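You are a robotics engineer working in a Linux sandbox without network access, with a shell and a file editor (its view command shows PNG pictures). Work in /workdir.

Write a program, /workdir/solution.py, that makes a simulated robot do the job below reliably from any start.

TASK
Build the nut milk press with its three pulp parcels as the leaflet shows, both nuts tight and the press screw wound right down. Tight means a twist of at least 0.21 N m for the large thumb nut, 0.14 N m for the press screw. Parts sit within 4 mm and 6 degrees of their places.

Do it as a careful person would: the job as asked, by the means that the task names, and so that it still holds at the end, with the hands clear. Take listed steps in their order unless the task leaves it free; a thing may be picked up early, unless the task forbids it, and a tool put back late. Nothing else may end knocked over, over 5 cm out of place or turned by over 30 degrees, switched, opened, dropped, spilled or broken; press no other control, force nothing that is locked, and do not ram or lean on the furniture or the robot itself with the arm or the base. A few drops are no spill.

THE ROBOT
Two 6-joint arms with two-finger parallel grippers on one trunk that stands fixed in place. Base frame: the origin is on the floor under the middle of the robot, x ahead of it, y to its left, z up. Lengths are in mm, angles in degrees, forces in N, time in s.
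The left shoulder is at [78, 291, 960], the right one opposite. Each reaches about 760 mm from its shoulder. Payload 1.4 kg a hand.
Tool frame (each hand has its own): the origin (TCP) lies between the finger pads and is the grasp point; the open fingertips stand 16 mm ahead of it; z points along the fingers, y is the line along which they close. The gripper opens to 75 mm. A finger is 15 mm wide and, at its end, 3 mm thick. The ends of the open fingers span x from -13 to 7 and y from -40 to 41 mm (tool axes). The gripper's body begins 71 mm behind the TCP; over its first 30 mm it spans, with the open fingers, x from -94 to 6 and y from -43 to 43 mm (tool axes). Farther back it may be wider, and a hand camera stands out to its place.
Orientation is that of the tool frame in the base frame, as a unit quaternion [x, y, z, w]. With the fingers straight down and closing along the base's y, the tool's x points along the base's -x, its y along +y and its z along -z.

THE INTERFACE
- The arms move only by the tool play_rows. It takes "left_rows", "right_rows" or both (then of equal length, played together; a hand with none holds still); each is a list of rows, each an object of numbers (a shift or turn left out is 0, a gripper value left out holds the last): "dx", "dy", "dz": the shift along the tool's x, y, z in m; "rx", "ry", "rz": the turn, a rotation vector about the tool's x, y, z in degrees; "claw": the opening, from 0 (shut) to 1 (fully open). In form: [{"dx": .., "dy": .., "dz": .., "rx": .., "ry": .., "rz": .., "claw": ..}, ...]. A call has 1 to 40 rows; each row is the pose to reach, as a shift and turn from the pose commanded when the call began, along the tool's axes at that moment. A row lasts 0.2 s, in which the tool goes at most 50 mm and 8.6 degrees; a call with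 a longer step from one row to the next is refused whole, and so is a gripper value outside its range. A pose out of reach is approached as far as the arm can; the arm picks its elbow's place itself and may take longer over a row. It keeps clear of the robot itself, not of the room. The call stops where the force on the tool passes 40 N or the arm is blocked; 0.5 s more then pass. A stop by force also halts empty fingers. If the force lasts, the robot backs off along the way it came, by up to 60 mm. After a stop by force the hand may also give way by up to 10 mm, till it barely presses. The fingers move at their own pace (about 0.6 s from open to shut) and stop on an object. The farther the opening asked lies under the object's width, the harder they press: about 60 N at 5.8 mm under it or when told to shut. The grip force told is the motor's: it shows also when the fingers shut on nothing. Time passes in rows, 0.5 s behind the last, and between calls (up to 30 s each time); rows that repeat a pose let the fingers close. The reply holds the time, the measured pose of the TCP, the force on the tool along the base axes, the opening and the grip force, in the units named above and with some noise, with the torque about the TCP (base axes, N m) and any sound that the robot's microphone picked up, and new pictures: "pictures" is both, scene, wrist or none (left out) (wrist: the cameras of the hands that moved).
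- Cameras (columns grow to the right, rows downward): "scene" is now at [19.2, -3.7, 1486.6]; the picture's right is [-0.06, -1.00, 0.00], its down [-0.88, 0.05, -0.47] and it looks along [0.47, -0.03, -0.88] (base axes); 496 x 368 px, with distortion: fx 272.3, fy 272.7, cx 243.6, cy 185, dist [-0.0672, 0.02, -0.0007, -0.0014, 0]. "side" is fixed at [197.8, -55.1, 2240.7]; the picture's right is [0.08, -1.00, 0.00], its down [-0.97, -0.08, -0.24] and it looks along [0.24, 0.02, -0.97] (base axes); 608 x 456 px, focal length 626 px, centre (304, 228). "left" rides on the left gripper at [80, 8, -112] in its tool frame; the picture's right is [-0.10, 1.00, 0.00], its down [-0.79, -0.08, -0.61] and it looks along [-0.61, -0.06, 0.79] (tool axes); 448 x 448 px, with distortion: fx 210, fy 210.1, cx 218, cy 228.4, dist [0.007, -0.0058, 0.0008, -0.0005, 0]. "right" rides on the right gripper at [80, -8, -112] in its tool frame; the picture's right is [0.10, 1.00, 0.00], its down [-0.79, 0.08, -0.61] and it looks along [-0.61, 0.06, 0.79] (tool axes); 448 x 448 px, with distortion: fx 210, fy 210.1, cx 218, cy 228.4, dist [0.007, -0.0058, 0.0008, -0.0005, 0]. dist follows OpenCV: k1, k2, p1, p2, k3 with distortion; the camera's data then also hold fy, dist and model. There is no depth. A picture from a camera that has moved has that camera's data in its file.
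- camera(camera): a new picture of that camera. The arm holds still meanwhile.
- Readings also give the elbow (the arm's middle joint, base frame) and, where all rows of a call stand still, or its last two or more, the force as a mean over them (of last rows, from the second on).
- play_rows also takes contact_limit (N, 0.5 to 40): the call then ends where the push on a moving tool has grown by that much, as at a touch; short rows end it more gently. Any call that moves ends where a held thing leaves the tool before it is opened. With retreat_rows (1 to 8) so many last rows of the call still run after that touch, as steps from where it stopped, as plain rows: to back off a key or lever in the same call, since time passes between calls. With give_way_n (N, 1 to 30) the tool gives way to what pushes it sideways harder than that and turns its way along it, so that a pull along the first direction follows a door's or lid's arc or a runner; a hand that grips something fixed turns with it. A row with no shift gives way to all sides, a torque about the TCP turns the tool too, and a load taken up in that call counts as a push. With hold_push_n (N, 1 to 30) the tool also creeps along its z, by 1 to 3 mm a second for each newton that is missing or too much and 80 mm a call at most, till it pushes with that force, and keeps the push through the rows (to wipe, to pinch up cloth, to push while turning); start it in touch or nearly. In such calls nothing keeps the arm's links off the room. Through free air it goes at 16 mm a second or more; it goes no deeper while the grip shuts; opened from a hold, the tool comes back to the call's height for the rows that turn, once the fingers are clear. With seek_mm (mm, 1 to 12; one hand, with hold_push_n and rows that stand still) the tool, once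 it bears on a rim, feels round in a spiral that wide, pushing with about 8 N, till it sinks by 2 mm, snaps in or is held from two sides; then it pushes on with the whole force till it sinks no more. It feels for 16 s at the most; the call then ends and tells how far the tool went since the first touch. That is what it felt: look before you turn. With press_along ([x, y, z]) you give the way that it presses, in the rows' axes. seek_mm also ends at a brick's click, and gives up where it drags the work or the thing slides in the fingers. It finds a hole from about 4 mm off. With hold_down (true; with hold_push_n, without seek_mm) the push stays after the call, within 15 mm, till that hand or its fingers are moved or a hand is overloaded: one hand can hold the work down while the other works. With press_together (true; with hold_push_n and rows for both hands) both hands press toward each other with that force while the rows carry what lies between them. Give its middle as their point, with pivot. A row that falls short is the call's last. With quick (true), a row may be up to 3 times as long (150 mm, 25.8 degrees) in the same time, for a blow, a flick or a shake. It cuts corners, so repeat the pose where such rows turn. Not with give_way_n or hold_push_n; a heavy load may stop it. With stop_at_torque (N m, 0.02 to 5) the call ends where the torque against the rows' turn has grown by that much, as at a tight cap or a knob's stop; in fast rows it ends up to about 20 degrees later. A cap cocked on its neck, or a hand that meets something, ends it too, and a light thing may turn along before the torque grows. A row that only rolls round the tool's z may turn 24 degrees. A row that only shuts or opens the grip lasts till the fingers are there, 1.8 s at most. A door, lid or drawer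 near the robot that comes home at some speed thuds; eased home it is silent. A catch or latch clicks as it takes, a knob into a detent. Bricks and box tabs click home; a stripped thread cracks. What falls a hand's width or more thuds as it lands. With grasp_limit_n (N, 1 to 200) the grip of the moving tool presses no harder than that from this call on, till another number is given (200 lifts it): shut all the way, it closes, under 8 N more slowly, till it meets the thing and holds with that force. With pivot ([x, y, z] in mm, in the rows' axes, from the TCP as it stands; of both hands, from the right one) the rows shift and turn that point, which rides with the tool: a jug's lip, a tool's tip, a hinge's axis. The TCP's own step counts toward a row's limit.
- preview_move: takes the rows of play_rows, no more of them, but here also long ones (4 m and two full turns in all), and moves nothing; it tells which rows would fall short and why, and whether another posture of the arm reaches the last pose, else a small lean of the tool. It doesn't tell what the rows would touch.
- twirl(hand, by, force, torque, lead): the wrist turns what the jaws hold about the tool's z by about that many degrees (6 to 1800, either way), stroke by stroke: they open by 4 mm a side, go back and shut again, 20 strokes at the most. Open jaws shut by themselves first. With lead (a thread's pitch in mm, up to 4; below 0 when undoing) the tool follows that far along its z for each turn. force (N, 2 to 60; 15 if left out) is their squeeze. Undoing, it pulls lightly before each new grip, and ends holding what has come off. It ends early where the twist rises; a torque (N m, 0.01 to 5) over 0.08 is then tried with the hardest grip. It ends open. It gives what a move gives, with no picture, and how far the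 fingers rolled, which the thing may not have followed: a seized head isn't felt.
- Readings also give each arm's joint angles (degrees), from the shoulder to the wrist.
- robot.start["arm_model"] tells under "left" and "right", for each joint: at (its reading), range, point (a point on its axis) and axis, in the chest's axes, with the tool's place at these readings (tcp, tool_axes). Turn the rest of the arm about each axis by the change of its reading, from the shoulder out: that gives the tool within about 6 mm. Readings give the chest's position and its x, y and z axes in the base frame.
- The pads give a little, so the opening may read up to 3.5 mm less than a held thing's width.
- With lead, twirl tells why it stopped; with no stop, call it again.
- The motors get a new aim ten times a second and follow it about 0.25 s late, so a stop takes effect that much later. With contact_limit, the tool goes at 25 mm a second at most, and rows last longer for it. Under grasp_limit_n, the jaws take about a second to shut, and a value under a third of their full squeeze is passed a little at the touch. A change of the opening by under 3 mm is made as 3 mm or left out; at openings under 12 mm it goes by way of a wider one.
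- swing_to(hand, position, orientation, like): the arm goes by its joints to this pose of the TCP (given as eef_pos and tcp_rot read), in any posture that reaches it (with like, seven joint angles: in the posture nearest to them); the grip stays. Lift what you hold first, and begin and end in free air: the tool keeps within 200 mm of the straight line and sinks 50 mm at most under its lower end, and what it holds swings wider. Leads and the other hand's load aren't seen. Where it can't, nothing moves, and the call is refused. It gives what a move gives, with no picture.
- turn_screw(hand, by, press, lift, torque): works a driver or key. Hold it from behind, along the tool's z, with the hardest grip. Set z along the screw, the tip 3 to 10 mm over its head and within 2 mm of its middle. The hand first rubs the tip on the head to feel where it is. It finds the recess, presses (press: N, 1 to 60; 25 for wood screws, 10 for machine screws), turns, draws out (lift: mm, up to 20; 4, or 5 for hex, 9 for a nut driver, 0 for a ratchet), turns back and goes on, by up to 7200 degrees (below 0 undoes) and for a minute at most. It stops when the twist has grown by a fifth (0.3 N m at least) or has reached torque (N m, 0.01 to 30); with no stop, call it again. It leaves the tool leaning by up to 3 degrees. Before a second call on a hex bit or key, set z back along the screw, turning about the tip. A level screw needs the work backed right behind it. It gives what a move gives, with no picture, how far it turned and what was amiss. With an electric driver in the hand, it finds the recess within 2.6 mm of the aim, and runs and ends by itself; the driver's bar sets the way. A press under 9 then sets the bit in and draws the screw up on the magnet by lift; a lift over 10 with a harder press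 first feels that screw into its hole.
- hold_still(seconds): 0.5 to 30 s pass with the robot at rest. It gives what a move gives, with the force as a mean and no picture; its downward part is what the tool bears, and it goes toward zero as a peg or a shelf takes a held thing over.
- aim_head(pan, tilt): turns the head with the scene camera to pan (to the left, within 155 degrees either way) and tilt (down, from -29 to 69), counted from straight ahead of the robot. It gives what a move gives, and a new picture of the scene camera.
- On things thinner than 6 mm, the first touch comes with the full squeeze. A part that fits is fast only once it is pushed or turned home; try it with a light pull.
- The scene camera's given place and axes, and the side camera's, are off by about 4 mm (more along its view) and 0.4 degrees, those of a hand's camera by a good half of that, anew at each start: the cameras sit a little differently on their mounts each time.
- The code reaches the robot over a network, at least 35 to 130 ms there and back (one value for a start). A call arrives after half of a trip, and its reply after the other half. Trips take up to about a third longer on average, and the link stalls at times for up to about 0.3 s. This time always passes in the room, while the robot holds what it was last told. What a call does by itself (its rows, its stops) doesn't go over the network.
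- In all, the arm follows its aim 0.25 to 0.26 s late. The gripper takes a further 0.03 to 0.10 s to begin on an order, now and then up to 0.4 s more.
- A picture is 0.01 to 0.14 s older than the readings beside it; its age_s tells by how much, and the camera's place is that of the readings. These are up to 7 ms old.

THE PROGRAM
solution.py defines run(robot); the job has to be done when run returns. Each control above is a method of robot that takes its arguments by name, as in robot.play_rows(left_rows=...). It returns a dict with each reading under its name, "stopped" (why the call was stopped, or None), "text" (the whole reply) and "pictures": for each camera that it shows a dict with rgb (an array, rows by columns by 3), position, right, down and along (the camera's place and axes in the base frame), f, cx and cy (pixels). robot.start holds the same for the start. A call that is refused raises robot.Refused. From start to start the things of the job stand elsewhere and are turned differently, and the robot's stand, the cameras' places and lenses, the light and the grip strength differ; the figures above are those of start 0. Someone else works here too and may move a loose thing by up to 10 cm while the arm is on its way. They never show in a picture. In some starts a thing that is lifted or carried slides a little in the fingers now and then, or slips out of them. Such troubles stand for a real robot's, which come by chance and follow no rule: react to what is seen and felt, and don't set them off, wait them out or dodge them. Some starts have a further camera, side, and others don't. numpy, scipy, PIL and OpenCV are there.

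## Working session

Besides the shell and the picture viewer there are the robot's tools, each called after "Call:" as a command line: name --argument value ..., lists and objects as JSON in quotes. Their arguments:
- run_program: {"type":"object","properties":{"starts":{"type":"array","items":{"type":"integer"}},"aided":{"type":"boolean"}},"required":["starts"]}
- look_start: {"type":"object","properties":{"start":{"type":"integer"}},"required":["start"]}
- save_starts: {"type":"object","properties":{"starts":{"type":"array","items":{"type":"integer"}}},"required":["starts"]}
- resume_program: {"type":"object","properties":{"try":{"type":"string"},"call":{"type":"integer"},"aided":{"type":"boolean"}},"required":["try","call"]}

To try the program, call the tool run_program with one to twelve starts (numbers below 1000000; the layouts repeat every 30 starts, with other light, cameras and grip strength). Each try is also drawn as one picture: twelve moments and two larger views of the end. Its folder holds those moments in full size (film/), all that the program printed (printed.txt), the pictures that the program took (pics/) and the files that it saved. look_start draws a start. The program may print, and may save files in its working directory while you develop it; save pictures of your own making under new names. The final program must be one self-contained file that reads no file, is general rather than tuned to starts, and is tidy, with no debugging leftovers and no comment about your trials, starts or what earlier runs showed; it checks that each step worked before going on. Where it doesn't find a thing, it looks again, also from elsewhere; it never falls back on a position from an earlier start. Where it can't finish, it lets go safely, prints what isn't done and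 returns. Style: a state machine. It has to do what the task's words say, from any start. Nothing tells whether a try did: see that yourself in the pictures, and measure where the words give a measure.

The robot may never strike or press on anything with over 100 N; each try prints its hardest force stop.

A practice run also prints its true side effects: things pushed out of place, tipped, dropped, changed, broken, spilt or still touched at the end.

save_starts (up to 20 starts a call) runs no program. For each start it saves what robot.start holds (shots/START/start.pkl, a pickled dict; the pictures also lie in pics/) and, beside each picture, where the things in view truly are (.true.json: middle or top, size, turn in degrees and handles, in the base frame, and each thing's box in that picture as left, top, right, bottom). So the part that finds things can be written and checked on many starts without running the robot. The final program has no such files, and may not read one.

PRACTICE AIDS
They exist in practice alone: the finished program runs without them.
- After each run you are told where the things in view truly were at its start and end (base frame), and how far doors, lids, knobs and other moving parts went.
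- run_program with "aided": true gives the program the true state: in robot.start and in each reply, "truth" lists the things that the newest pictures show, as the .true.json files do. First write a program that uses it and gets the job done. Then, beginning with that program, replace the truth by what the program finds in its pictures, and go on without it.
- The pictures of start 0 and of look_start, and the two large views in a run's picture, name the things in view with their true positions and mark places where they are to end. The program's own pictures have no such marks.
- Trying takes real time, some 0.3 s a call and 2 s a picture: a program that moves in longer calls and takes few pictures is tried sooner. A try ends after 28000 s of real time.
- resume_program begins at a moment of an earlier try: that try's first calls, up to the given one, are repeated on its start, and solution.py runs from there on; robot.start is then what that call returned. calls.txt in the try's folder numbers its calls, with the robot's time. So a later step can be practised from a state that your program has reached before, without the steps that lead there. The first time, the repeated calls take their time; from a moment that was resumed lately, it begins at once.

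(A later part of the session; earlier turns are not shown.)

```bash
cd /workdir && wc -l src/*.py dev/*.py && python -m pyflakes --version 2>&1; cat dev/mk.py; cat dev/harness.py; cat dev/t_strip.py
```

```text
   107 src/a_geometry.py
    69 src/b_kinematics.py
   213 src/c_shapes.py
   150 src/d_view.py
   139 src/d_wfind.py
   208 src/e_world.py
   253 src/f_arm.py
   238 src/g_plan.py
   343 src/h_skills.py
   252 src/i_haul.py
   391 src/j_job.py
    36 dev/ba.py
    51 dev/cal.py
     4 dev/ed.py
    14 dev/far.py
    38 dev/fing.py
    74 dev/harness.py
    60 dev/load.py
     8 dev/mk.py
    18 dev/plot.py
    41 dev/servo0.py
    49 dev/sim.py
    16 dev/t_back.py
    13 dev/t_back2.py
    24 dev/t_col.py
    15 dev/t_collect.py
    21 dev/t_det.py
    20 dev/t_ekf.py
    17 dev/t_fric.py
    21 dev/t_lim.py
    46 dev/t_phys.py
    18 dev/t_strip.py
    66 dev/t_survey.py
    27 dev/t_walk.py
    47 dev/t_wind.py
    21 dev/t_x.py
  3128 total
python3.13: No module named pyflakes
"""python dev/mk.py [RUN POINT] [extra.py]"""
import sys,glob,pickle,base64,py_compile
args=sys.argv[1:]; extra=[a for a in args if a.endswith('.py')]; args=[a for a in args if a not in extra]
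s=''.join(open(f).read() for f in sorted(glob.glob('/workdir/src/*.py'))+['/workdir/dev/harness.py']+extra)
if args:
    d=glob.glob(f'/workdir/runs/{args[0]}*')[0]; calls,state,data=pickle.load(open(d+'/log.pkl','rb'))['points'][int(args[1])]
    s+=f'\nRESUME = {(calls,args[2] if len(args)>2 else state,base64.b64encode(data).decode())!r}\n'; print('resume',d.split('/')[-1],'call',calls,state)
open('/workdir/solution.py','w').write(s); py_compile.compile('/workdir/solution.py',doraise=True)


# ---- development harness
import sys, pickle, time, traceback, io, zlib, base64
np.set_printoptions(precision=1, suppress=True, linewidth=220)
class Logged:
    def __init__(s, robot, calls=0):
        s._r = robot; s.log = [('start', {}, robot.start)]; s.start = robot.start; s.Refused = robot.Refused; s.calls = calls; s.clock = 0
    def __getattr__(s, name):
        f = getattr(s._r, name)
        def call(**kw):
            s.calls += 1
            rep = f(**kw); s.clock = rep.get('clock', s.clock)
            odd = {k: v for k, v in rep.items() if k not in s.start and k not in ('text', 'pictures', 'stopped') and 'mean' not in k and 'allow a' not in k and k != 'taken'}
            if odd and OUT is not sys.stdout: print('     ~', s.calls, str(odd)[:260], file=OUT)
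            s.log.append((name, kw, dict(rep, pictures={c: dict(p, rgb=cv2.imencode('.png', p['rgb'])[1]) for c, p in (rep.get('pictures') or {}).items()}), s.calls)); return rep
        return call
class Saver(pickle.Pickler):
    def persistent_id(s, o):
        if isinstance(o, Logged) or (isinstance(o, type) and o.__name__ == "R"): return ('robot',)
        if isinstance(o, Shape): return ('shape', [k for k, v in SHAPES.items() if v is o][0])
        if isinstance(o, Grasp): return [('grasp', k, g.hold.x, g.hold.y, g.T.round(1).tolist()) for k, v in GRASPS.items() for g in v if g is o][0]
        if isinstance(o, type) and globals().get(o.__name__) is o: return ('class', o.__name__)
class Loader(pickle.Unpickler):
    def persistent_load(s, p):
        if p[0] == 'robot': return s.robot
        if p[0] == 'shape': return SHAPES[p[1]]
        if p[0] == 'class': return globals()[p[1]]
        return min(GRASPS[p[1]], key=lambda g: np.abs((g.T - p[4]) * [30, 30, 30, 1]).sum())
def dump(job):
    f = io.BytesIO(); replies = [a.reply for a in job.arms]
    for a in job.arms: a.reply = {k: v for k, v in a.reply.items() if k != 'pictures'}
    Saver(f).dump(job); return zlib.compress(f.getvalue())
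def undump(data, robot):
    l = Loader(io.BytesIO(zlib.decompress(data))); l.robot = robot; return l.load()
POINTS, LOOKED, ROBOT, OUT = [], [], None, sys.stdout
def note(*words):
    print(f'<{ROBOT.calls}>' if ROBOT else '', *words, flush=True)
    if OUT is not sys.stdout: print(*words, file=OUT)
def trace(*words):
    if callable(words[0]):
        job = words[0].__self__
        if ROBOT: POINTS.append((job.robot.calls, words[0].__name__, dump(job)))
        words = (f'[{len(POINTS) - 1}] {words[0].__name__} step {job.done}' + (f' call {job.robot.calls} t {job.robot.clock:.0f} real {time.time() - T0:.0f}' if ROBOT else ''),)
    print(*[f'{w:.2f}' if isinstance(w, (float, np.floating)) else w for w in words], flush=True, file=OUT)
T0 = time.time()
_take_in = Arm.take_in
def take_in(arm, view):
    _take_in(arm, view)
    if ROBOT: LOOKED.append((view.call, arm.name, view.q, view.opening, view.T, arm.mount, [(t.kind, t.place, t.quality, bool(t.arm), t.fitted) for t in arm.world.known]))
    return view
Arm.take_in = take_in
_view, _send, SENT = Arm.view, Arm.send, {}
def view_(arm):
    view = _view(arm); view.call = ROBOT.calls; return view
def send_(arm, aims, *a, **k):
    try: _send(arm, aims, *a, **k)
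    finally: SENT[ROBOT.calls] = (arm.name, np.array(aims), arm.q, arm.pose, arm.held and arm.held.place, sys._getframe(1).f_code.co_name + '<' + sys._getframe(2).f_code.co_name)
Arm.view, Arm.send = view_, send_
RESUME = None
def main(job, state): job.run(state)
def run(robot):
    global ROBOT, T0, OUT
    OUT = open('trace.txt', 'w')
    T0 = time.time(); R = ROBOT = Logged(robot, RESUME[0] if RESUME else 0)
    try:
        if RESUME:
            job = undump(base64.b64decode(RESUME[2]), R); state = getattr(job, RESUME[1])
            for step, new in zip(job.steps, leaflet()): step.__dict__.update({k: v for k, v in new.__dict__.items() if k != 'thing'})
        else: job = Job(R); state = job.wake
        main(job, state)
    except Exception: traceback.print_exc(limit=-2)
    print('END', job.done); OUT.close()
    pickle.dump(dict(log=R.log, points=POINTS, looked=LOOKED, sent=SENT), open('log.pkl', 'wb'))
_finish = Job.finish
def finish(self):
    if int(self.robot.start['left_eef_pos'][0]) % 2 == 0:
        arm = self.left
        try:
            for self.done in (16, 15):
                self.regrip(-60, 200)
                for torque in (0.15, 0.3, 0.45, 0.6, 0.8, 1.0, 1.3):
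                    before = self.roll_of(arm, self.step.thing)
                    if before > 60: break
                    stopped = self.turn(arm, self.step.thing, before + 40, 0.2, 0.2, stop_at_torque=torque)
                    arm.relax(rows=3)
                    trace('   STRIP', self.step.kind, torque, stopped, before, self.roll_of(arm, self.step.thing))
                self.let_go(); arm.follow(arm.line(arm.reachable(raised(arm.pose, 30))))
        except Trouble as t: trace('   STRIP', t); self.let_go()
        self.done = 17
    return _finish(self)
Job.finish = finish
```

```bash
cd /workdir && cat src/h_skills.py
```

```text
# ------------------------------------------------------------------ looking, picking and placing

HOVER = 40.0
SURVEY = [(230, -8, 985, 0, 0), (440, -30, 1030, 22, 0), (260, -40, 985, 0, 20),
          (440, 0, 1030, 22, -15), (230, 35, 985, 0, -20), (440, 32, 1030, 22, 15)]


def note(*words):
    print(*words, flush=True)


def about(arm, T, roll):
    """The upright pose at T's place that is turned clockwise by roll from the arm's heading."""
    return flat(*T[:3, 3], bearing(T[:3, 3] - arm.root) - roll)


def upright(thing):
    """The level pose that is nearest to a thing's, at the height where it is gripped."""
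    hold = PARTS[thing.kind].holds[0]
    point = flat(0, hold.y, (hold.low + hold.high) / 2)
    return flat(*(thing.T @ point)[:3, 3], yaw_of(thing.T)) @ inv(point)


class Hands:
    """What the two arms can do with the things in the world."""

    def __init__(self, robot):
        self.robot, self.world = robot, World()
        self.left, self.right = self.arms = [Arm(robot, self.world, name) for name in ('left', 'right')]
        self.left.both = self.right.both = self.arms
        self.drag = 10.0               # the force that it takes to slide the base

    def park(self, arm):
        rest = inverse(arm.root, arm.station(230, 75, 1030, 10))
        if np.abs(arm.q - rest).max() > 6:
            arm.follow(arm.pace(route(arm, Obstacles(self.world), rest, 75)), 75, free=True)

    def travel(self, arm, T, opening=None):
        goal = arm.solve(T)
        if goal is None:
            raise Trouble(f'out of the {arm.name} arm\'s reach')
        self.park(self.right if arm is self.left else self.left)
        corners = route(arm, Obstacles(self.world), goal, max(arm.opening, opening or 0))
        arm.follow(arm.pace(corners), opening, free=True)

    def back_off(self, arm):
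        """Takes the hand up until it is clear, drawing it in where the arm is too short for that."""
        obstacles = Obstacles(self.world)
        for _ in range(10):
            if obstacles.allow(arm, arm.q, arm.opening, ROOMY, arm.held):
                break
            try:
                goals = arm.line(arm.reachable(raised(arm.pose, 24)), 0.3)
            except Trouble:
                goals = arm.pace([arm.q, np.clip(arm.q - (0, 3, 0, 0, 0, 0), JOINT_LOW + 2, JOINT_HIGH - 2)], 0.3)
            arm.follow(goals)

    def overview(self, pan=12, also=()):
        """Checks with the head's camera where the loose things lie, and looks for those that are missing."""
        for arm in self.arms:
            self.park(arm)
        view = View(self.robot.aim_head(pan=pan, tilt=55)['pictures']['scene'])
        unsure = [thing for thing in self.world.known if not thing.fitted and thing.kind not in ('base', 'holder')] + list(also)
        for thing in unsure:
            thing.lost = True
        self.world.search(view, head=True)
        for thing in unsure:
            thing.lost &= not self.world.vacant(thing.kind, thing.T)

    def scan(self, arm, turn=0):
        """Looks over the arm's side of the table; this also calibrates the arm."""
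        views, obstacles = [], Obstacles(self.world)
        for reach, heading, height, tilt, roll in SURVEY:
            q = inverse(arm.root, arm.station(reach, heading + turn, height, tilt, roll))
            if obstacles.allow(arm, q, 75, ROOMY):
                self.travel(arm, arm.true_pose(q), 75)
                views.append(arm.view())
        if not arm.calibrated:
            arm.find_mount(views)
        for view in views:
            self.world.search(arm.take_in(view))

    def confirm(self, arm, thing):
        """Makes sure from close by that the thing is where it is believed to be."""
        self.world.doubt([thing], LYING * [1.5, 1.5, 1, 1, 1, 1.0 * bool(thing.shape.period)])
        view = arm.look()
        before, quality = thing.T, thing.quality or 0
        thing.lost = True
        self.world.search(view)
        trace('   confirm', thing.kind, quality, thing.lost, gap(before, thing.T)[0])
        if thing.lost and quality > 0.57:
            thing.lost = False
        if thing.lost or gap(before, thing.T)[0] > 15:
            raise Trouble(f'the {thing.kind} has been moved')
        if thing.T is not before:
            arm.look()

    def widest(self, arm, thing, grasp, T):
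        """The widest opening, up to the grasp's own, at which the fingers are clear of the other things at the pose T."""
        obstacles, least = Obstacles(self.world, [thing]), grasp.hold.width + 10
        return next((width for width in np.arange(grasp.opening, least, -3) if obstacles.allow(arm, arm.q, width, T=T)), least)

    def pick(self, arm, thing, grasp, start):
        """Takes a thing up from the table."""
        self.world.put(thing, start, LYING * 1.5)
        self.travel(arm, raised(start @ grasp.T, HOVER), grasp.opening)
        self.confirm(arm, thing)
        self.take(arm, thing, grasp, thing.T @ grasp.T)

    def take(self, arm, thing, grasp, target):
        """Goes down from above to the pose target, grips the thing and lifts it."""
        above, opening = raised(target, grasp.hold.high - grasp.hold.low + 6), self.widest(arm, thing, grasp, target)
        arm.follow(arm.line(above), opening, free=True)
        arm.trim(above, 2.5)
        arm.follow(arm.line(target, 0.15))
        arm.trim(target, 1.5)
        trace('   at grasp', untwist(inv(target) @ arm.pose))
        if arm.pose[2, 3] - target[2, 3] > grasp.hold.high - grasp.hold.low - 2:
            raise Trouble(f'the fingers do not get down beside the {thing.kind}')
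        arm.relax()
        arm.grip(0, grasp_limit_n=PARTS[thing.kind].squeeze)
        trace('   closed', arm.opening, arm.squeeze)
        if abs(arm.opening - grasp.hold.width + 1) > 5:
            arm.grip(opening)
            raise Trouble(f'the jaws missed the {thing.kind}')
        T = inv(arm.pose) @ thing.T
        T = twist(np.r_[0, 0, 0, -untwist(T @ grasp.T)[3:] * (1, 0, bool(thing.shape.period))]) @ T
        T[1, 3] -= apply(T, np.array([grasp.hold.x, grasp.hold.y, (grasp.hold.low + grasp.hold.high) / 2]))[1]
        self.world.put(thing, T, [1.0, 1.0, 0.8, 1, 1, 1], arm)
        arm.held, arm.grasp = thing, grasp
        arm.follow(arm.line(arm.reachable(raised(arm.pose, HOVER))))
        if thing.fitted:
            thing.fitted = False
            self.back_off(arm)
        self.inspect(arm)
        trace('   lifted', thing.quality, untwist(inv(T) @ thing.T), 'z', thing.place[2, 3] - TABLE)

    def inspect(self, arm, view=None):
        """Sees how the held thing lies in the fingers; it may have slid there."""
        thing = arm.held
        if view is None:
            arm.relax()
            view = arm.view()
        for slide in (0.5, 3, 7):
            self.world.doubt([thing], np.array([1, 0.2, 1, 0.3, 1.2, 0.3]) * slide, np.eye(4))
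            arm.take_in(view)
            if (thing.quality or 0) > 0.66:
                break
            trace('     poor', thing.quality)

    def sight_press(self, arm, shift):
        """Takes a picture over the press, which may have been shifted by some millimetres, and finds it in that."""
        base, held = self.world.base, arm.held
        arm.relax()
        view = arm.view()
        if held:
            self.world.doubt([held], np.array([1, 0.2, 1, 0.3, 1.2, 0.3]) * 0.5, np.eye(4))
        for doubt in (shift, 6, 15):
            self.world.doubt(self.world.press, LYING * [doubt, doubt, 1, 1, 1, doubt / 4])
            arm.take_in(view)
            if (base.quality or 0) > 0.7:
                break
            trace('     poor base', base.quality)
        if (base.quality or 0) < 0.55:
            raise Trouble('the base is not where it was')
        if held and (held.quality or 0) < 0.66:
            self.inspect(arm, view)
        return view

    def release(self, arm, rise, ground):
        """Lets the held thing go onto the level surface that passes through the pose ground."""
        thing, grasp = arm.held, arm.grasp
        opening = self.widest(arm, thing, grasp, arm.pose)
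        self.world.put(thing, levelled(thing.place, ground), np.full(6, 1.2))
        arm.held = None
        arm.relax()
        arm.grip(opening)
        arm.follow(arm.line(arm.reachable(raised(arm.pose, 12)), 0.2))
        arm.follow(arm.line(arm.reachable(raised(arm.pose, rise - 12))), grasp.opening)

    def put(self, arm, target):
        """Sets the held thing down on the table."""
        thing = arm.held

        def over(height):
            return arm.reachable(raised(target @ inv(thing.T), height))

        self.travel(arm, over(HOVER))
        self.inspect(arm)
        arm.follow(arm.line(over(6)), free=True)
        arm.follow(arm.line(over(-6), 0.15))
        trace('   put', untwist(inv(target) @ thing.place))
        self.release(arm, HOVER, target)
        arm.look()
        self.world.put(thing, levelled(thing.T, target), LYING * 1.5)

    def motions(self, arm):
        """How the held thing's origin and heading change with one degree of each joint."""
        _, points, axes = chain(arm.root, arm.q)
        return np.vstack([np.radians(np.cross(axes, arm.held.place[:3, 3] - points)).T, axes[:, 2]])

    def align(self, arm, target, tolerance):
        """Trims the wrist until lowering the shoulder alone would land the held thing on the target."""
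        oblong = arm.held.shape.period >= 180
        joints = [1, 3, 4, 5] if oblong else [1, 3, 4]
        misses = []
        for _ in range(8):
            place, J, change = arm.held.place, self.motions(arm), np.zeros(6)
            miss = np.r_[target[:3, 3] - place[:3, 3], wrap(yaw_of(target) - yaw_of(place))]
            change[joints] = np.linalg.solve(J[:len(joints), joints], miss[:len(joints)])
            change[1] = 0
            wrist = J @ change
            misses.append(np.hypot(*wrist[:2]) + abs(np.radians(wrist[3])) * arm.held.shape.size[0] / 2 * oblong)
            if np.hypot(*wrist[:2]) + abs(np.radians(wrist[3])) * arm.held.shape.size[0] / 2 * oblong < tolerance:
                break
            arm.pulse(change)
        trace('     align', np.array(misses))

    def land(self, arm, target, tolerance, depth, draw):
        """Lowers the held thing through the pose target() and on by depth, drawing it in half way; tells how deep it got."""
        thing = arm.held
        arm.follow(arm.line(raised(target() @ inv(thing.T), 5), 0.25), free=True)
        for _ in range(2):
            self.sight_press(arm, 0.5)
            trace('   hover', thing.quality, self.world.base.quality, untwist(inv(target()) @ thing.place))
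            self.align(arm, target(), tolerance)
        J, height = self.motions(arm), thing.place[2, 3] - target()[2, 3]
        down, inward = np.eye(6)[1] / -J[2, 1], np.eye(6)[3] / np.hypot(*J[:2, 3])
        path = [(share * (height + depth / 2), 0) for share in (0.15, 0.4, 0.7, 1)]
        path += [(height + depth / 2, share * draw) for share in (0.3, 0.7, 1, 1) if draw]
        path += [(height + share * depth, draw) for share in (0.75, 1)]
        arm.follow([arm.q + down * sunk + inward * drawn for sunk, drawn in path])
        trace('   lowered', untwist(inv(target()) @ thing.place))
        self.sight_press(arm, 0.5)
        half = thing.shape.corners.max(0) * (1, 1, 0)
        heights = apply(inv(target()) @ thing.place, np.clip(thing.shape.corners, -half, half))[:, 2]
        trace('   seen', thing.quality, untwist(inv(target()) @ thing.place), 'proud', heights.max())
        return -heights.max()

    def thread(self, arm, seat, lip, room, tolerance, draw):
        """Gets the held thing past an edge lip above the pose seat(), with room to sink in; aims a little aside when it catches."""
        for attempt in range(9):
            aside = rot('z', 137 * attempt)[:, 0] * 0.45 * np.sqrt(max(0, attempt - 1)) + (0, 0, lip)
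            if self.land(arm, lambda: shifted(seat(), aside), tolerance, min(room, 8) + 3.5, draw) > min(0.4 * room, 3) or room < 2:
                return
        raise Trouble(f'the {arm.held.kind} does not go in')

    def roll_of(self, arm, thing):
        """How far the hand that is round a threaded part is turned clockwise from the arm's heading."""
        return wrap(bearing(thing.T[:3, 3] - arm.root) - yaw_of(arm.pose @ inv(GRASPS[thing.kind][0].T)))

    def turn(self, arm, thing, end, sink=0.0, speed=1.0, **options):
        """Rolls the hand round a threaded part's axis up to the angle end; tells whether a rising twist stopped it."""
        start = self.roll_of(arm, thing)
        poses = [about(arm, raised(thing.T, -sink * share), start + (end - start) * share) @ GRASPS[thing.kind][0].T
                 for share in np.linspace(0, 1, int(abs(end - start) / 10) + 2)]
        goals = [arm.solve(arm.reachable(T)) for T in poses]
        if any(q is None for q in goals):
            raise Trouble(f'the {arm.name} arm can\'t turn the {thing.kind} there')
        try:
            arm.follow(arm.pace([arm.q] + goals, speed), **options)
        except Trouble:
            if 'torque' not in (arm.reply['stopped'] or ''):
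                raise
        trace('     turned', start, self.roll_of(arm, thing), bool(arm.reply['stopped']), 'lag', arm.aim - arm.q, arm.reply['left_force'], arm.reply['left_wrist_torque'], arm.opening, arm.squeeze)
        return bool(arm.reply['stopped'])

    def pull(self, steps, tolerated):
        """Takes the base by a post and draws it on, planning anew as it goes, for as long as that post serves."""
        arm, base, post = self.left, self.world.base, steps[0][0]
        height, tilt = choose_post_grip(self.world, arm, post, first_leg(steps))

        def grip():
            return post_grip(arm, post_at(base.T, post), height, tilt)

        def standoff(T):
            back = -rot('z', bearing(T[:3, 3] - arm.root))[:, 0]
            poses = [shifted(T, back * far + (0, 0, up)) for far, up in ((50, 10), (25, 60), (0, 115))]
            return next((U for U in poses if arm.solve(U, 1) is not None), poses[-1])

        self.travel(arm, standoff(grip()), 56)
        self.world.doubt(self.world.press, LYING * [2, 2, 1, 1, 1, 1])
        arm.look()
        if (base.quality or 0) < 0.4:
            raise Trouble('the base is not where it was')
        arm.follow(arm.line(shifted(grip(), grip()[:3, 2] * (4, 4, 0)), 0.3), free=True)
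        arm.relax()
        arm.grip(0, grasp_limit_n=45)
        trace('   post', post, height, tilt, base.quality, arm.opening)
        for _ in range(20 * (8 < arm.opening < 18)):
            shifts = [post_at(T, post) - post_at(base.T, post) for T in first_leg(steps)]
            if not self.tug(post, [shift for shift in shifts if abs(shift) < 56][-1:] or shifts[:1], height, tilt):
                break
            site = Site(self.world, arm)
            steps = site.clear_part(site.plan(post), tolerated)
            if not steps or steps[0][0] != post:
                break
        arm.grip(56)
        arm.follow(arm.line(standoff(arm.pose)))
        self.overview(also=[] if (base.quality or 0) > 0.5 else [base])

    def tug(self, post, shifts, height, tilt):
        """Draws the held post a short way, leaning into the base's friction; tells whether the grip is still good."""
        arm, base, shift = self.left, self.world.base, shifts[0]
        start, way = planar(arm.pose)[0], shift / abs(shift)
        goals = [arm.solve(post_grip(arm, start + shift * share, height, tilt)) for share in (0, 0.1, 0.3, 0.5, 0.7, 0.9, 1, 1)]
        if any(q is None for q in goals) or not Obstacles(self.world, self.world.press).allow(arm, goals[-1], 14):
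            return False
        force = np.array([way.real, way.imag, 0]) * self.drag
        arm.send([aim + arm.push(force, q) for aim, q in zip(arm.lead(goals)[0], goals)])
        tipped = arm.pose[2, 3] - TABLE - height
        arm.relax(rows=2)
        arm.relax()
        before = post_at(base.T, post)
        guess = dragged(base.T, POSTS[post], planar(arm.pose)[0] - start)[-1]
        self.world.move(base, guess, 5)
        arm.look()
        moved, slip = (post_at(base.T, post) - before) / way, post_at(base.T, post) - planar(arm.pose)[0]
        trace('     tug', self.drag, np.round(shift), np.round(moved), 'up', tipped, 'slip', np.round(slip), base.quality, untwist(inv(guess) @ base.T)[[0, 1, 5]], base.T[:2, 3], yaw_of(base.T))
        self.drag = np.clip(self.drag + np.clip(0.12 * (abs(shift) - moved.real), -3, 3), 2, 16)
        outward = (slip * np.exp(-1j * np.radians(bearing(arm.pose[:2, 2])))).real
        return tipped < 12 and outward < 7 and abs(slip) < 16 and (base.quality or 0) > 0.4

    def draw_in(self, thing, arm, hook, shift):
        """Lays the shut fingers behind a far part and draws it along the table."""
        local = inv(thing.T) @ hook
        self.back_off(arm)
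        arm.grip(0, grasp_limit_n=20)
        self.travel(arm, raised(hook, 30))
        self.confirm(arm, thing)
        hook = arm.reachable(thing.T @ local)
        arm.follow(arm.line(hook, 0.2))
        trace('   hooked', thing.T[:2, 3], yaw_of(thing.T), arm.pose[:3, 3] - hook[:3, 3], arm.q)
        goals = [arm.q] * 2 + arm.line(shifted(hook, shift), 0.2)
        force = shift / np.linalg.norm(shift) * 2 - (0, 0, 3.5)
        arm.send([aim + arm.push(force, q) for aim, q in zip(arm.lead(goals)[0], goals)])
        trace('   drawn', shift, arm.pose[:3, 3] - hook[:3, 3])
        arm.relax()
        arm.follow(arm.line(arm.reachable(raised(arm.pose, 35))))
        self.overview()
        trace('   now at', thing.lost, thing.T[:2, 3], yaw_of(thing.T))
```

```bash
cd /workdir && cat src/j_job.py
```

```text
# ------------------------------------------------------------------ the job

class Step:
    """A step of the leaflet: the part, its seat on the base, and the edges (height, tolerance) it has to pass."""

    def __init__(self, kind, x, y, z, edges, lean=0.0, beyond=0.0, draw=0.0, thread=0.0, torque=0.0):
        self.kind, self.seat = kind, flat(x, y, z)
        self.lean, self.beyond = lean, beyond      # it goes in near edge first, aimed so far beyond its seat,
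        self.draw = draw                           # and is drawn so far toward the robot, up against its guide
        self.thread, self.torque = thread, torque  # it is wound down by so much, and tightened with this twist
        self.edges = [(height - z, tolerance) for height, tolerance in edges]
        self.rise = self.edges[0][0] + 18
        self.thing, self.fits = None, 0

    def seats(self, arm, base):
        """The poses in which the part may be let go."""
        if self.thread:
            return [about(arm, base @ self.seat, -STROKE / 2)]
        away = np.sign(base[0, 1])
        edge = flat(0, -away * SHAPES[self.kind].corners[:, 1].max())
        T = base @ self.seat @ flat(0, away * self.beyond) @ edge @ pose(rot('x', away * self.lean), 0) @ inv(edge)
        return [T] if self.kind == 'pan' else turns(self.kind, T)


STROKE = 180.0
OVER_POSTS = [(STUD_Z, 1.2), (SHOULDER_Z, 0.4)]
ON_STUDS = [(STUD_Z, 0.4)]
GUIDED = ('cup', 'sieve', 'pan', 'block')        # these may get caught on the rim or pins round their seat


def leaflet():
    return [Step('cup', 0, RING_Y, 14, [(19.4, 0.6)], lean=7, beyond=4.5, draw=8),
            Step('sieve', 0, RING_Y, 38, [(50, 0.5)]),
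            Step('pan', 0, POST_Y, 68, [(74, 0.6)], lean=4, beyond=4, draw=7),
            Step('short rack', 0, POST_Y, 72, [(77, 0.6)], lean=10, beyond=3, draw=5),
            Step('parcel', 0, POST_Y, 82, [(83, 0.6)], lean=10, beyond=2.8),
            Step('rack', 0, POST_Y, 98, OVER_POSTS),
            Step('parcel', 0, POST_Y, 106, [(107, 0.6)]),
            Step('rack', 0, POST_Y, 122, OVER_POSTS),
            Step('parcel', 0, POST_Y, 130, [(131, 0.6)]),
            Step('board', 0, POST_Y, 146, OVER_POSTS),
            Step('block', 0, POST_Y, 157.5, [(162, 0.5)]),
            Step('bar', 0, POST_Y, 178, ON_STUDS),
            Step('collar', -POST_X, POST_Y, 192, ON_STUDS),
            Step('collar', POST_X, POST_Y, 192, ON_STUDS),
            Step('nut', -POST_X, POST_Y, 200, ON_STUDS, thread=9, torque=0.32),
            Step('nut', POST_X, POST_Y, 200, ON_STUDS, thread=9, torque=0.32),
            Step('screw', 0, POST_Y, 173.5, [(192, 0.4)], thread=14, torque=0.22)]


class Job(Hands):
    """The state machine: each state is a method that returns the next one."""

    def __init__(self, robot):
        super().__init__(robot)
        self.steps, self.done = leaflet(), 0
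        self.tries = self.troubles = self.moves = 0
        self.aimed_at = self.haul = None

    @property
    def step(self):
        return self.steps[self.done]

    def seat(self):
        """Where the held part is to go, by the newest sight of the base."""
        return self.world.base.T @ self.aimed_at

    def run(self, state):
        while state:
            trace(state)
            try:
                state = state()
            except (Trouble, self.robot.Refused) as trouble:
                note('Trouble:', trouble)
                self.troubles += 1
                state = self.recover
            self.tries += 1
            if state and (self.troubles > 7 or self.tries > 80):
                state = self.give_up

    def wake(self):
        for arm in self.arms:
            arm.jump(inverse(arm.root, arm.station(230, arm.q[0] * arm.side, 1030, 10)))
        return self.survey

    def survey(self):
        self.overview()
        self.scan(self.right, 14)
        self.scan(self.left)
        self.world.trim_table()
        return self.search

    def loose(self, kind):
        return [thing for thing in self.world.known if thing.kind == kind and not thing.fitted]

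    def final_grasps(self, step, base, obstacles):
        """The grasps with which the left arm can set the step's part on the base, as {grasp: (cost, seat)}."""
        grasps = [grasp for grasp in GRASPS[step.kind] if grasp.hold.final and (not step.thread or abs(grasp.tilt) < 1)]
        return options(self.left, obstacles, grasps, step.seats(self.left, base), step.rise, snug=True)

    def shift(self, thing, wanted, kept=()):
        """Moves a part to a free spot, or at least draws it nearer."""
        move = choose_move(self.world, self.arms, thing, wanted, kept)
        if move:
            cost, arm, grasp, start, end = move
            trace('   shift', thing.kind, arm.name, cost, 'tilt', grasp.tilt, grasp.hold.x, grasp.hold.y, thing.place[:2, 3], yaw_of(thing.place), end[:2, 3], yaw_of(end))
            if not thing.arm:
                self.pick(arm, thing, grasp, start)
            self.put(arm, end)
        return bool(move)

    def set_aside(self, things, sweep, base):
        """Moves one of these things off the outlines of the sweep."""
        empty = Obstacles(self.world, self.world.things, [(self.world.base.shape, base)])
        for thing in sorted(things, key=lambda thing: -np.linalg.norm(thing.T[:3, 3] - self.left.root)):
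            steps = [step for step in self.steps if step.kind == thing.kind]
            if steps and thing.kind != 'screw' and self.shift(thing, self.final_grasps(steps[-1], base, empty), sweep):
                return True
        return False

    def draw_nearer(self, thing):
        """Drags a part that no hand can take, or first clears the way for that."""
        if takeable(self.arms, Obstacles(self.world, [thing]), thing.kind, thing.T):
            return False
        drag = choose_drag(self.world, self.arms, thing)
        if drag:
            arm, hook, shift, poses, blocking = drag
            if not self.set_aside(blocking, [thing.shape.footprint(T) for T in poses], self.world.base.T):
                self.draw_in(thing, arm, hook, shift)
        return bool(drag)

    def place_base(self):
        site, base = Site(self.world, self.left), self.world.base
        if not self.haul or any(thing.kind == 'holder' for thing in site.in_the_way(self.haul)):
            self.haul = site.plan()
        steps = self.haul
        trace('   base', base.T[:2, 3], yaw_of(base.T), site.reach, np.abs([post_at(base.T, post) - site.root for post in (0, 1)]))
        if not steps:
            return self.fetch
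        things = list(site.in_the_way(steps))
        trace('   plan', ''.join(str(post) for post, _ in steps), steps[-1][1][:2, 3], yaw_of(steps[-1][1]), [thing.kind for thing in things])
        margin = Shape().box(0, 244, 200, 0, 1)
        if not (self.set_aside(things, [margin.footprint(T) for _, T in steps], steps[-1][1]) or any(map(self.draw_nearer, things))):
            tolerated = next(things[:n] for n in range(len(things) + 1) if site.clear_part(steps, things[:n]))
            self.haul = None
            self.pull(site.clear_part(steps, tolerated), tolerated)
        return self.place_base

    def choose_grasp(self, things):
        """The grasps that serve for the step, and the cheapest way to take one of these things: cost, thing, grasp, pose."""
        step, arm = self.step, self.left
        finals = self.final_grasps(step, self.world.base.T, Obstacles(self.world, [thing for thing in things if thing.fitted]))
        if not finals:
            raise Trouble(f'no grasp for setting the {step.kind} in')
        plans = [(cost + finals[grasp][0] - grasp.cost, thing, grasp, start) for thing in things for grasp, (cost, start) in
                 options(arm, Obstacles(self.world, [thing]), finals, turns(step.kind, upright(thing)), HOVER, thing.fitted).items()]
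        plan = min(plans, key=lambda plan: plan[0], default=None)
        if plan:
            self.aimed_at = inv(self.world.base.T) @ finals[plan[2]][1]
        return finals, plan

    def fetch(self):
        """Gets the next part into the left hand."""
        step, things = self.step, self.loose(self.step.kind)
        if step.thing and step.thing.fitted:
            return self.wind if step.thread else self.revisit
        if not things:
            return self.search
        finals, plan = self.choose_grasp(things)
        best = min(cost for cost, _ in finals.values())
        trace('   fetch', step.kind, 'best', best, 'plan', plan and plan[0])
        if not plan or plan[0] > best + 20 + 20 * self.moves:
            self.moves += 1
            things.sort(key=lambda thing: np.linalg.norm(thing.T[:3, 3] - self.left.root))
            if any(self.shift(thing, finals) for thing in things):
                return self.fetch
        if not plan:
            if any(map(self.draw_nearer, things)):
                return self.fetch
            raise Trouble(f'no way to take the {step.kind}')
        trace('   take', 'tilt', plan[2].tilt, plan[2].hold.x, plan[2].hold.y, plan[3][:2, 3], yaw_of(plan[3]))
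        self.pick(self.left, *plan[1:])
        return self.fit

    def revisit(self, anyway=False):
        """Has another look at a part that was left on the press, and takes it up again unless it sits after all."""
        thing, arm = self.step.thing, self.left
        plan = self.choose_grasp([thing])[1]
        if not plan:
            raise Trouble(f'no way to take the {thing.kind} off the press')
        grasp, start = plan[2:]
        thing.T = thing.T @ inv(upright(thing)) @ start
        self.travel(arm, raised(start @ grasp.T, HOVER), grasp.opening)
        if self.sits() and not anyway:
            return self.advance
        self.take(arm, thing, grasp, upright(thing) @ grasp.T)
        return self.fit

    def step_back(self):
        """The part underneath may be why this one doesn't fit: sets this one aside, and that one in afresh."""
        self.shift(self.left.held, {})
        self.done -= 1
        return self.revisit(anyway=True)

    def fit(self):
        """Sets the held part on the press."""
        step, arm, thing = self.step, self.left, self.left.held
        step.fits += 1
        if step.fits == 3 and self.done and self.steps[self.done - 1].draw:
            return self.step_back
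        self.travel(arm, raised(self.seat() @ inv(thing.T), step.rise))
        self.sight_press(arm, 4)
        for lip, tolerance in step.edges:
            self.thread(arm, self.seat, lip, lip - step.thread, tolerance, step.draw)
        if lip - step.thread > 8:
            arm.follow(arm.line(raised(self.seat() @ inv(thing.T), -5), 0.2))
            self.sight_press(arm, 0.5)
            trace('   down', untwist(inv(self.seat()) @ thing.place))
        step.thing, thing.fitted = thing, True
        if step.thread:
            self.centre(thing.place[2, 3] - 1)
            arm.held = None
            return self.wind
        self.release(arm, HOVER, self.world.base.T @ step.seat)
        return self.check

    def sits(self):
        """Whether the step's part lies in its place. It is fitted to a new picture from several leans and heights."""
        thing, view = self.step.thing, self.sight_press(self.left, 1)
        seat, (length, _, tall) = raised(self.world.base.T @ self.step.seat, 0.5), thing.shape.size
        tips = thing.kind in GUIDED
        leans = [(0, 0)] + [(side * 8, 0) for side in (-1, 1) if tips] + [(0, side * min(8, 450 / length)) for side in (-1, 1)]
        starts = [levelled(thing.T, seat) @ flat(0, 0, tall + rise) @ twist(np.array([0, 0, 0, *lean, 0.0])) @ flat(0, 0, -tall)
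                  for lean in leans for rise in (0, 5)]
        fit = self.world.best_fit(view, thing, starts + [thing.T] * tips, (3, 3, 3, 4 if tips else 0.05, 4, 3))
        trace('   lies', *fit[:2], (inv(seat) @ fit[2])[:3, 3], tilt_of(fit[2]))
        let_go, found = inv(seat) @ thing.T, inv(seat) @ fit[2]
        self.adopt(fit)
        turn = wrap(yaw_of(found), thing.shape.period) if thing.shape.period >= 180 else 0
        aside = min(np.hypot(*found[:2, 3]), np.hypot(*(found + let_go)[:2, 3]) / 2)
        if aside > 3.2 or abs(found[2, 3]) > 3 or abs(turn) > 4 or tips and tilt_of(found) > max(2.6, 180 / length):
            return False
        self.world.put(thing, levelled(thing.T, seat), (1, 1, 0.5, 0.2, 0.2, 1))
        return True

    def adopt(self, fit):
        """Takes a fit for the pose of the step's part. After a poor one the part counts as lost."""
        quality, _, T = fit
        if quality < 0.55:
            self.step.thing.lost = True
            raise Trouble(f'the {self.step.kind} is not seen on the press')
        self.world.put(self.step.thing, T, (1, 1, 0.7, 0.3, 0.3, 1))

    def height(self):
        """Sees how far above its seat the threaded part is."""
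        thing, view = self.step.thing, self.sight_press(self.left, 1)
        seat = self.world.base.T @ self.step.seat
        starts = [flat(*seat[:2, 3], thing.T[2, 3] + rise, yaw) for rise in (-4, 0, 4) for yaw in range(0, int(thing.shape.period) or 1, 15)]
        fit = self.world.best_fit(view, thing, starts, (0.8, 0.8, 3, 0.8, 0.8, 8))
        trace('   lies', *fit[:2], (inv(seat) @ fit[2])[:3, 3])
        self.adopt(fit)
        self.centre(thing.T[2, 3])
        return thing.T[2, 3] - seat[2, 3]

    def centre(self, height):
        """Takes the threaded part to be upright on its axis, at this height."""
        thing = self.step.thing
        self.world.put(thing, flat(*(self.world.base.T @ self.step.seat)[:2, 3], height, yaw_of(thing.place)), (0.5, 0.5, 1.5, 1, 1, 3))

    def regrip(self, roll, squeeze):
        """Takes the threaded part with the hand turned by roll; tells how far above its seat it is."""
        arm, thing = self.left, self.step.thing
        grasp = GRASPS[thing.kind][0]
        if gap(arm.pose, thing.T @ grasp.T)[0] < 12:
            self.turn(arm, thing, roll, free=True)
        else:
            self.travel(arm, arm.reachable(raised(about(arm, thing.T, roll) @ grasp.T, 24)), grasp.opening + 4)
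            self.sight_press(arm, 4)
            arm.follow(arm.line(about(arm, thing.T, roll) @ grasp.T, 0.15), free=True)
        height = self.height()
        arm.trim(about(arm, thing.T, roll) @ grasp.T, 1.5)
        arm.relax()
        arm.grip(0, grasp_limit_n=squeeze)
        if abs(arm.opening - grasp.hold.width - 1) > 6:
            raise Trouble(f'the jaws missed the {thing.kind}')
        return height

    def let_go(self):
        self.left.relax()
        self.left.grip(GRASPS[self.step.kind][0].opening + 4)

    def wind(self):
        """Gives the threaded part half a turn with a light grip."""
        arm = self.left
        if arm.squeeze < 3:
            self.regrip(-STROKE / 2, 15)
        stopped = self.turn(arm, self.step.thing, STROKE / 2, 1.5, stop_at_torque=0.15)
        self.let_go()
        return self.tighten if stopped else self.wind

    def tighten(self):
        """Turns slowly on with a hard grip till the twist is reached. A part that binds too high up is turned back."""
        step, arm = self.step, self.left
        if self.regrip(0, 60) > 4.5:
            self.turn(arm, step.thing, -STROKE / 2, -1)
            self.let_go()
            return self.wind
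        for end in (40, 80):
            if self.turn(arm, step.thing, end, 0.2, 0.2, stop_at_torque=step.torque):
                self.let_go()
                arm.follow(arm.line(arm.reachable(raised(arm.pose, 30))))
                return self.check
            arm.relax(rows=2)
        self.let_go()
        return self.wind

    def check(self):
        """Goes on if the part that was let go sits in its place; else it is fetched again."""
        if not (self.height() < 4.5 if self.step.thread else self.sits()):
            raise Trouble(f'the {self.step.kind} does not sit')
        return self.advance

    def advance(self):
        note(f'Step {self.done + 1} done: {self.step.kind}')
        self.done += 1
        self.tries = self.troubles = self.moves = 0
        return self.fetch if self.done < len(self.steps) else self.finish

    def finish(self):
        self.back_off(self.left)
        for arm in self.arms:
            self.park(arm)
        note('The press is built.')

    def search(self):
        """Looks for what is missing, with the head and then with the hands' cameras from further places."""
        looks = [lambda: self.overview(), lambda: self.overview(-18), lambda: self.overview(40), lambda: self.scan(self.left, -16),
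                 lambda: self.scan(self.right), lambda: self.scan(self.left, 16), lambda: self.scan(self.right, 32)]
        for look in looks:
            if any(self.world.missing(kind) for kind in LOOKS if kind != 'holder'):
                look()
        trace('   missing', [kind for kind in LOOKS if self.world.missing(kind)])
        if self.world.missing('holder') and not self.world.missing('screw'):
            self.world.add('holder', self.world.of_kind('screw')[0].T, 1)
        for thing in self.world.things:
            thing.lost &= not thing.fitted
        if self.world.missing('base') or not (self.loose(self.step.kind) or self.step.thing and self.step.thing.fitted):
            raise Trouble(f'the {"base" if self.world.missing("base") else self.step.kind} is nowhere to be seen')
        return self.fetch if self.done else self.place_base

    def write_off(self, arm):
        """Notes that the held thing has fallen: onto its seat if it was over that, else to somewhere on the table."""
        thing, place, seat = arm.held, arm.held.place, self.world.base.T @ self.step.seat
        arm.held, thing.fitted = None, thing.kind == self.step.kind and np.linalg.norm(place[:2, 3] - seat[:2, 3]) < 25
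        self.world.put(thing, flat(*place[:2, 3], seat[2, 3] if thing.fitted else TABLE, yaw_of(place)), LYING)
        thing.lost = not thing.fitted
        if thing.fitted:
            self.step.thing = thing

    def clear_hands(self):
        """Takes the hands clear and sets down what they still hold."""
        for arm in self.arms:
            arm.relax(rows=2)
            if arm.held and abs(arm.opening - arm.grasp.hold.width + 1) > 5:
                self.write_off(arm)
            if not arm.held and arm.squeeze > 3:
                arm.grip(arm.opening + 16)
            self.back_off(arm)
            arm.jump(arm.q)
            if arm.held:
                arm.held.fitted = False
                if not self.shift(arm.held, {}):
                    raise Trouble(f'no place to set the {arm.held.kind} down')

    def recover(self):
        self.haul = None
        unsure = [base for base in self.world.of_kind('base') if (base.quality or 1) < 0.55]
        self.clear_hands()
        if self.done == len(self.steps):
            return self.finish
        self.overview(also=unsure)
        return self.search if all(arm.calibrated for arm in self.arms) else self.survey

    def give_up(self):
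        with suppress(Trouble, self.robot.Refused):
            self.clear_hands()
            for arm in self.arms:
                self.park(arm)
        note('Not done:', ', '.join(step.kind for step in self.steps[self.done:]) or 'taking the hands back')
```

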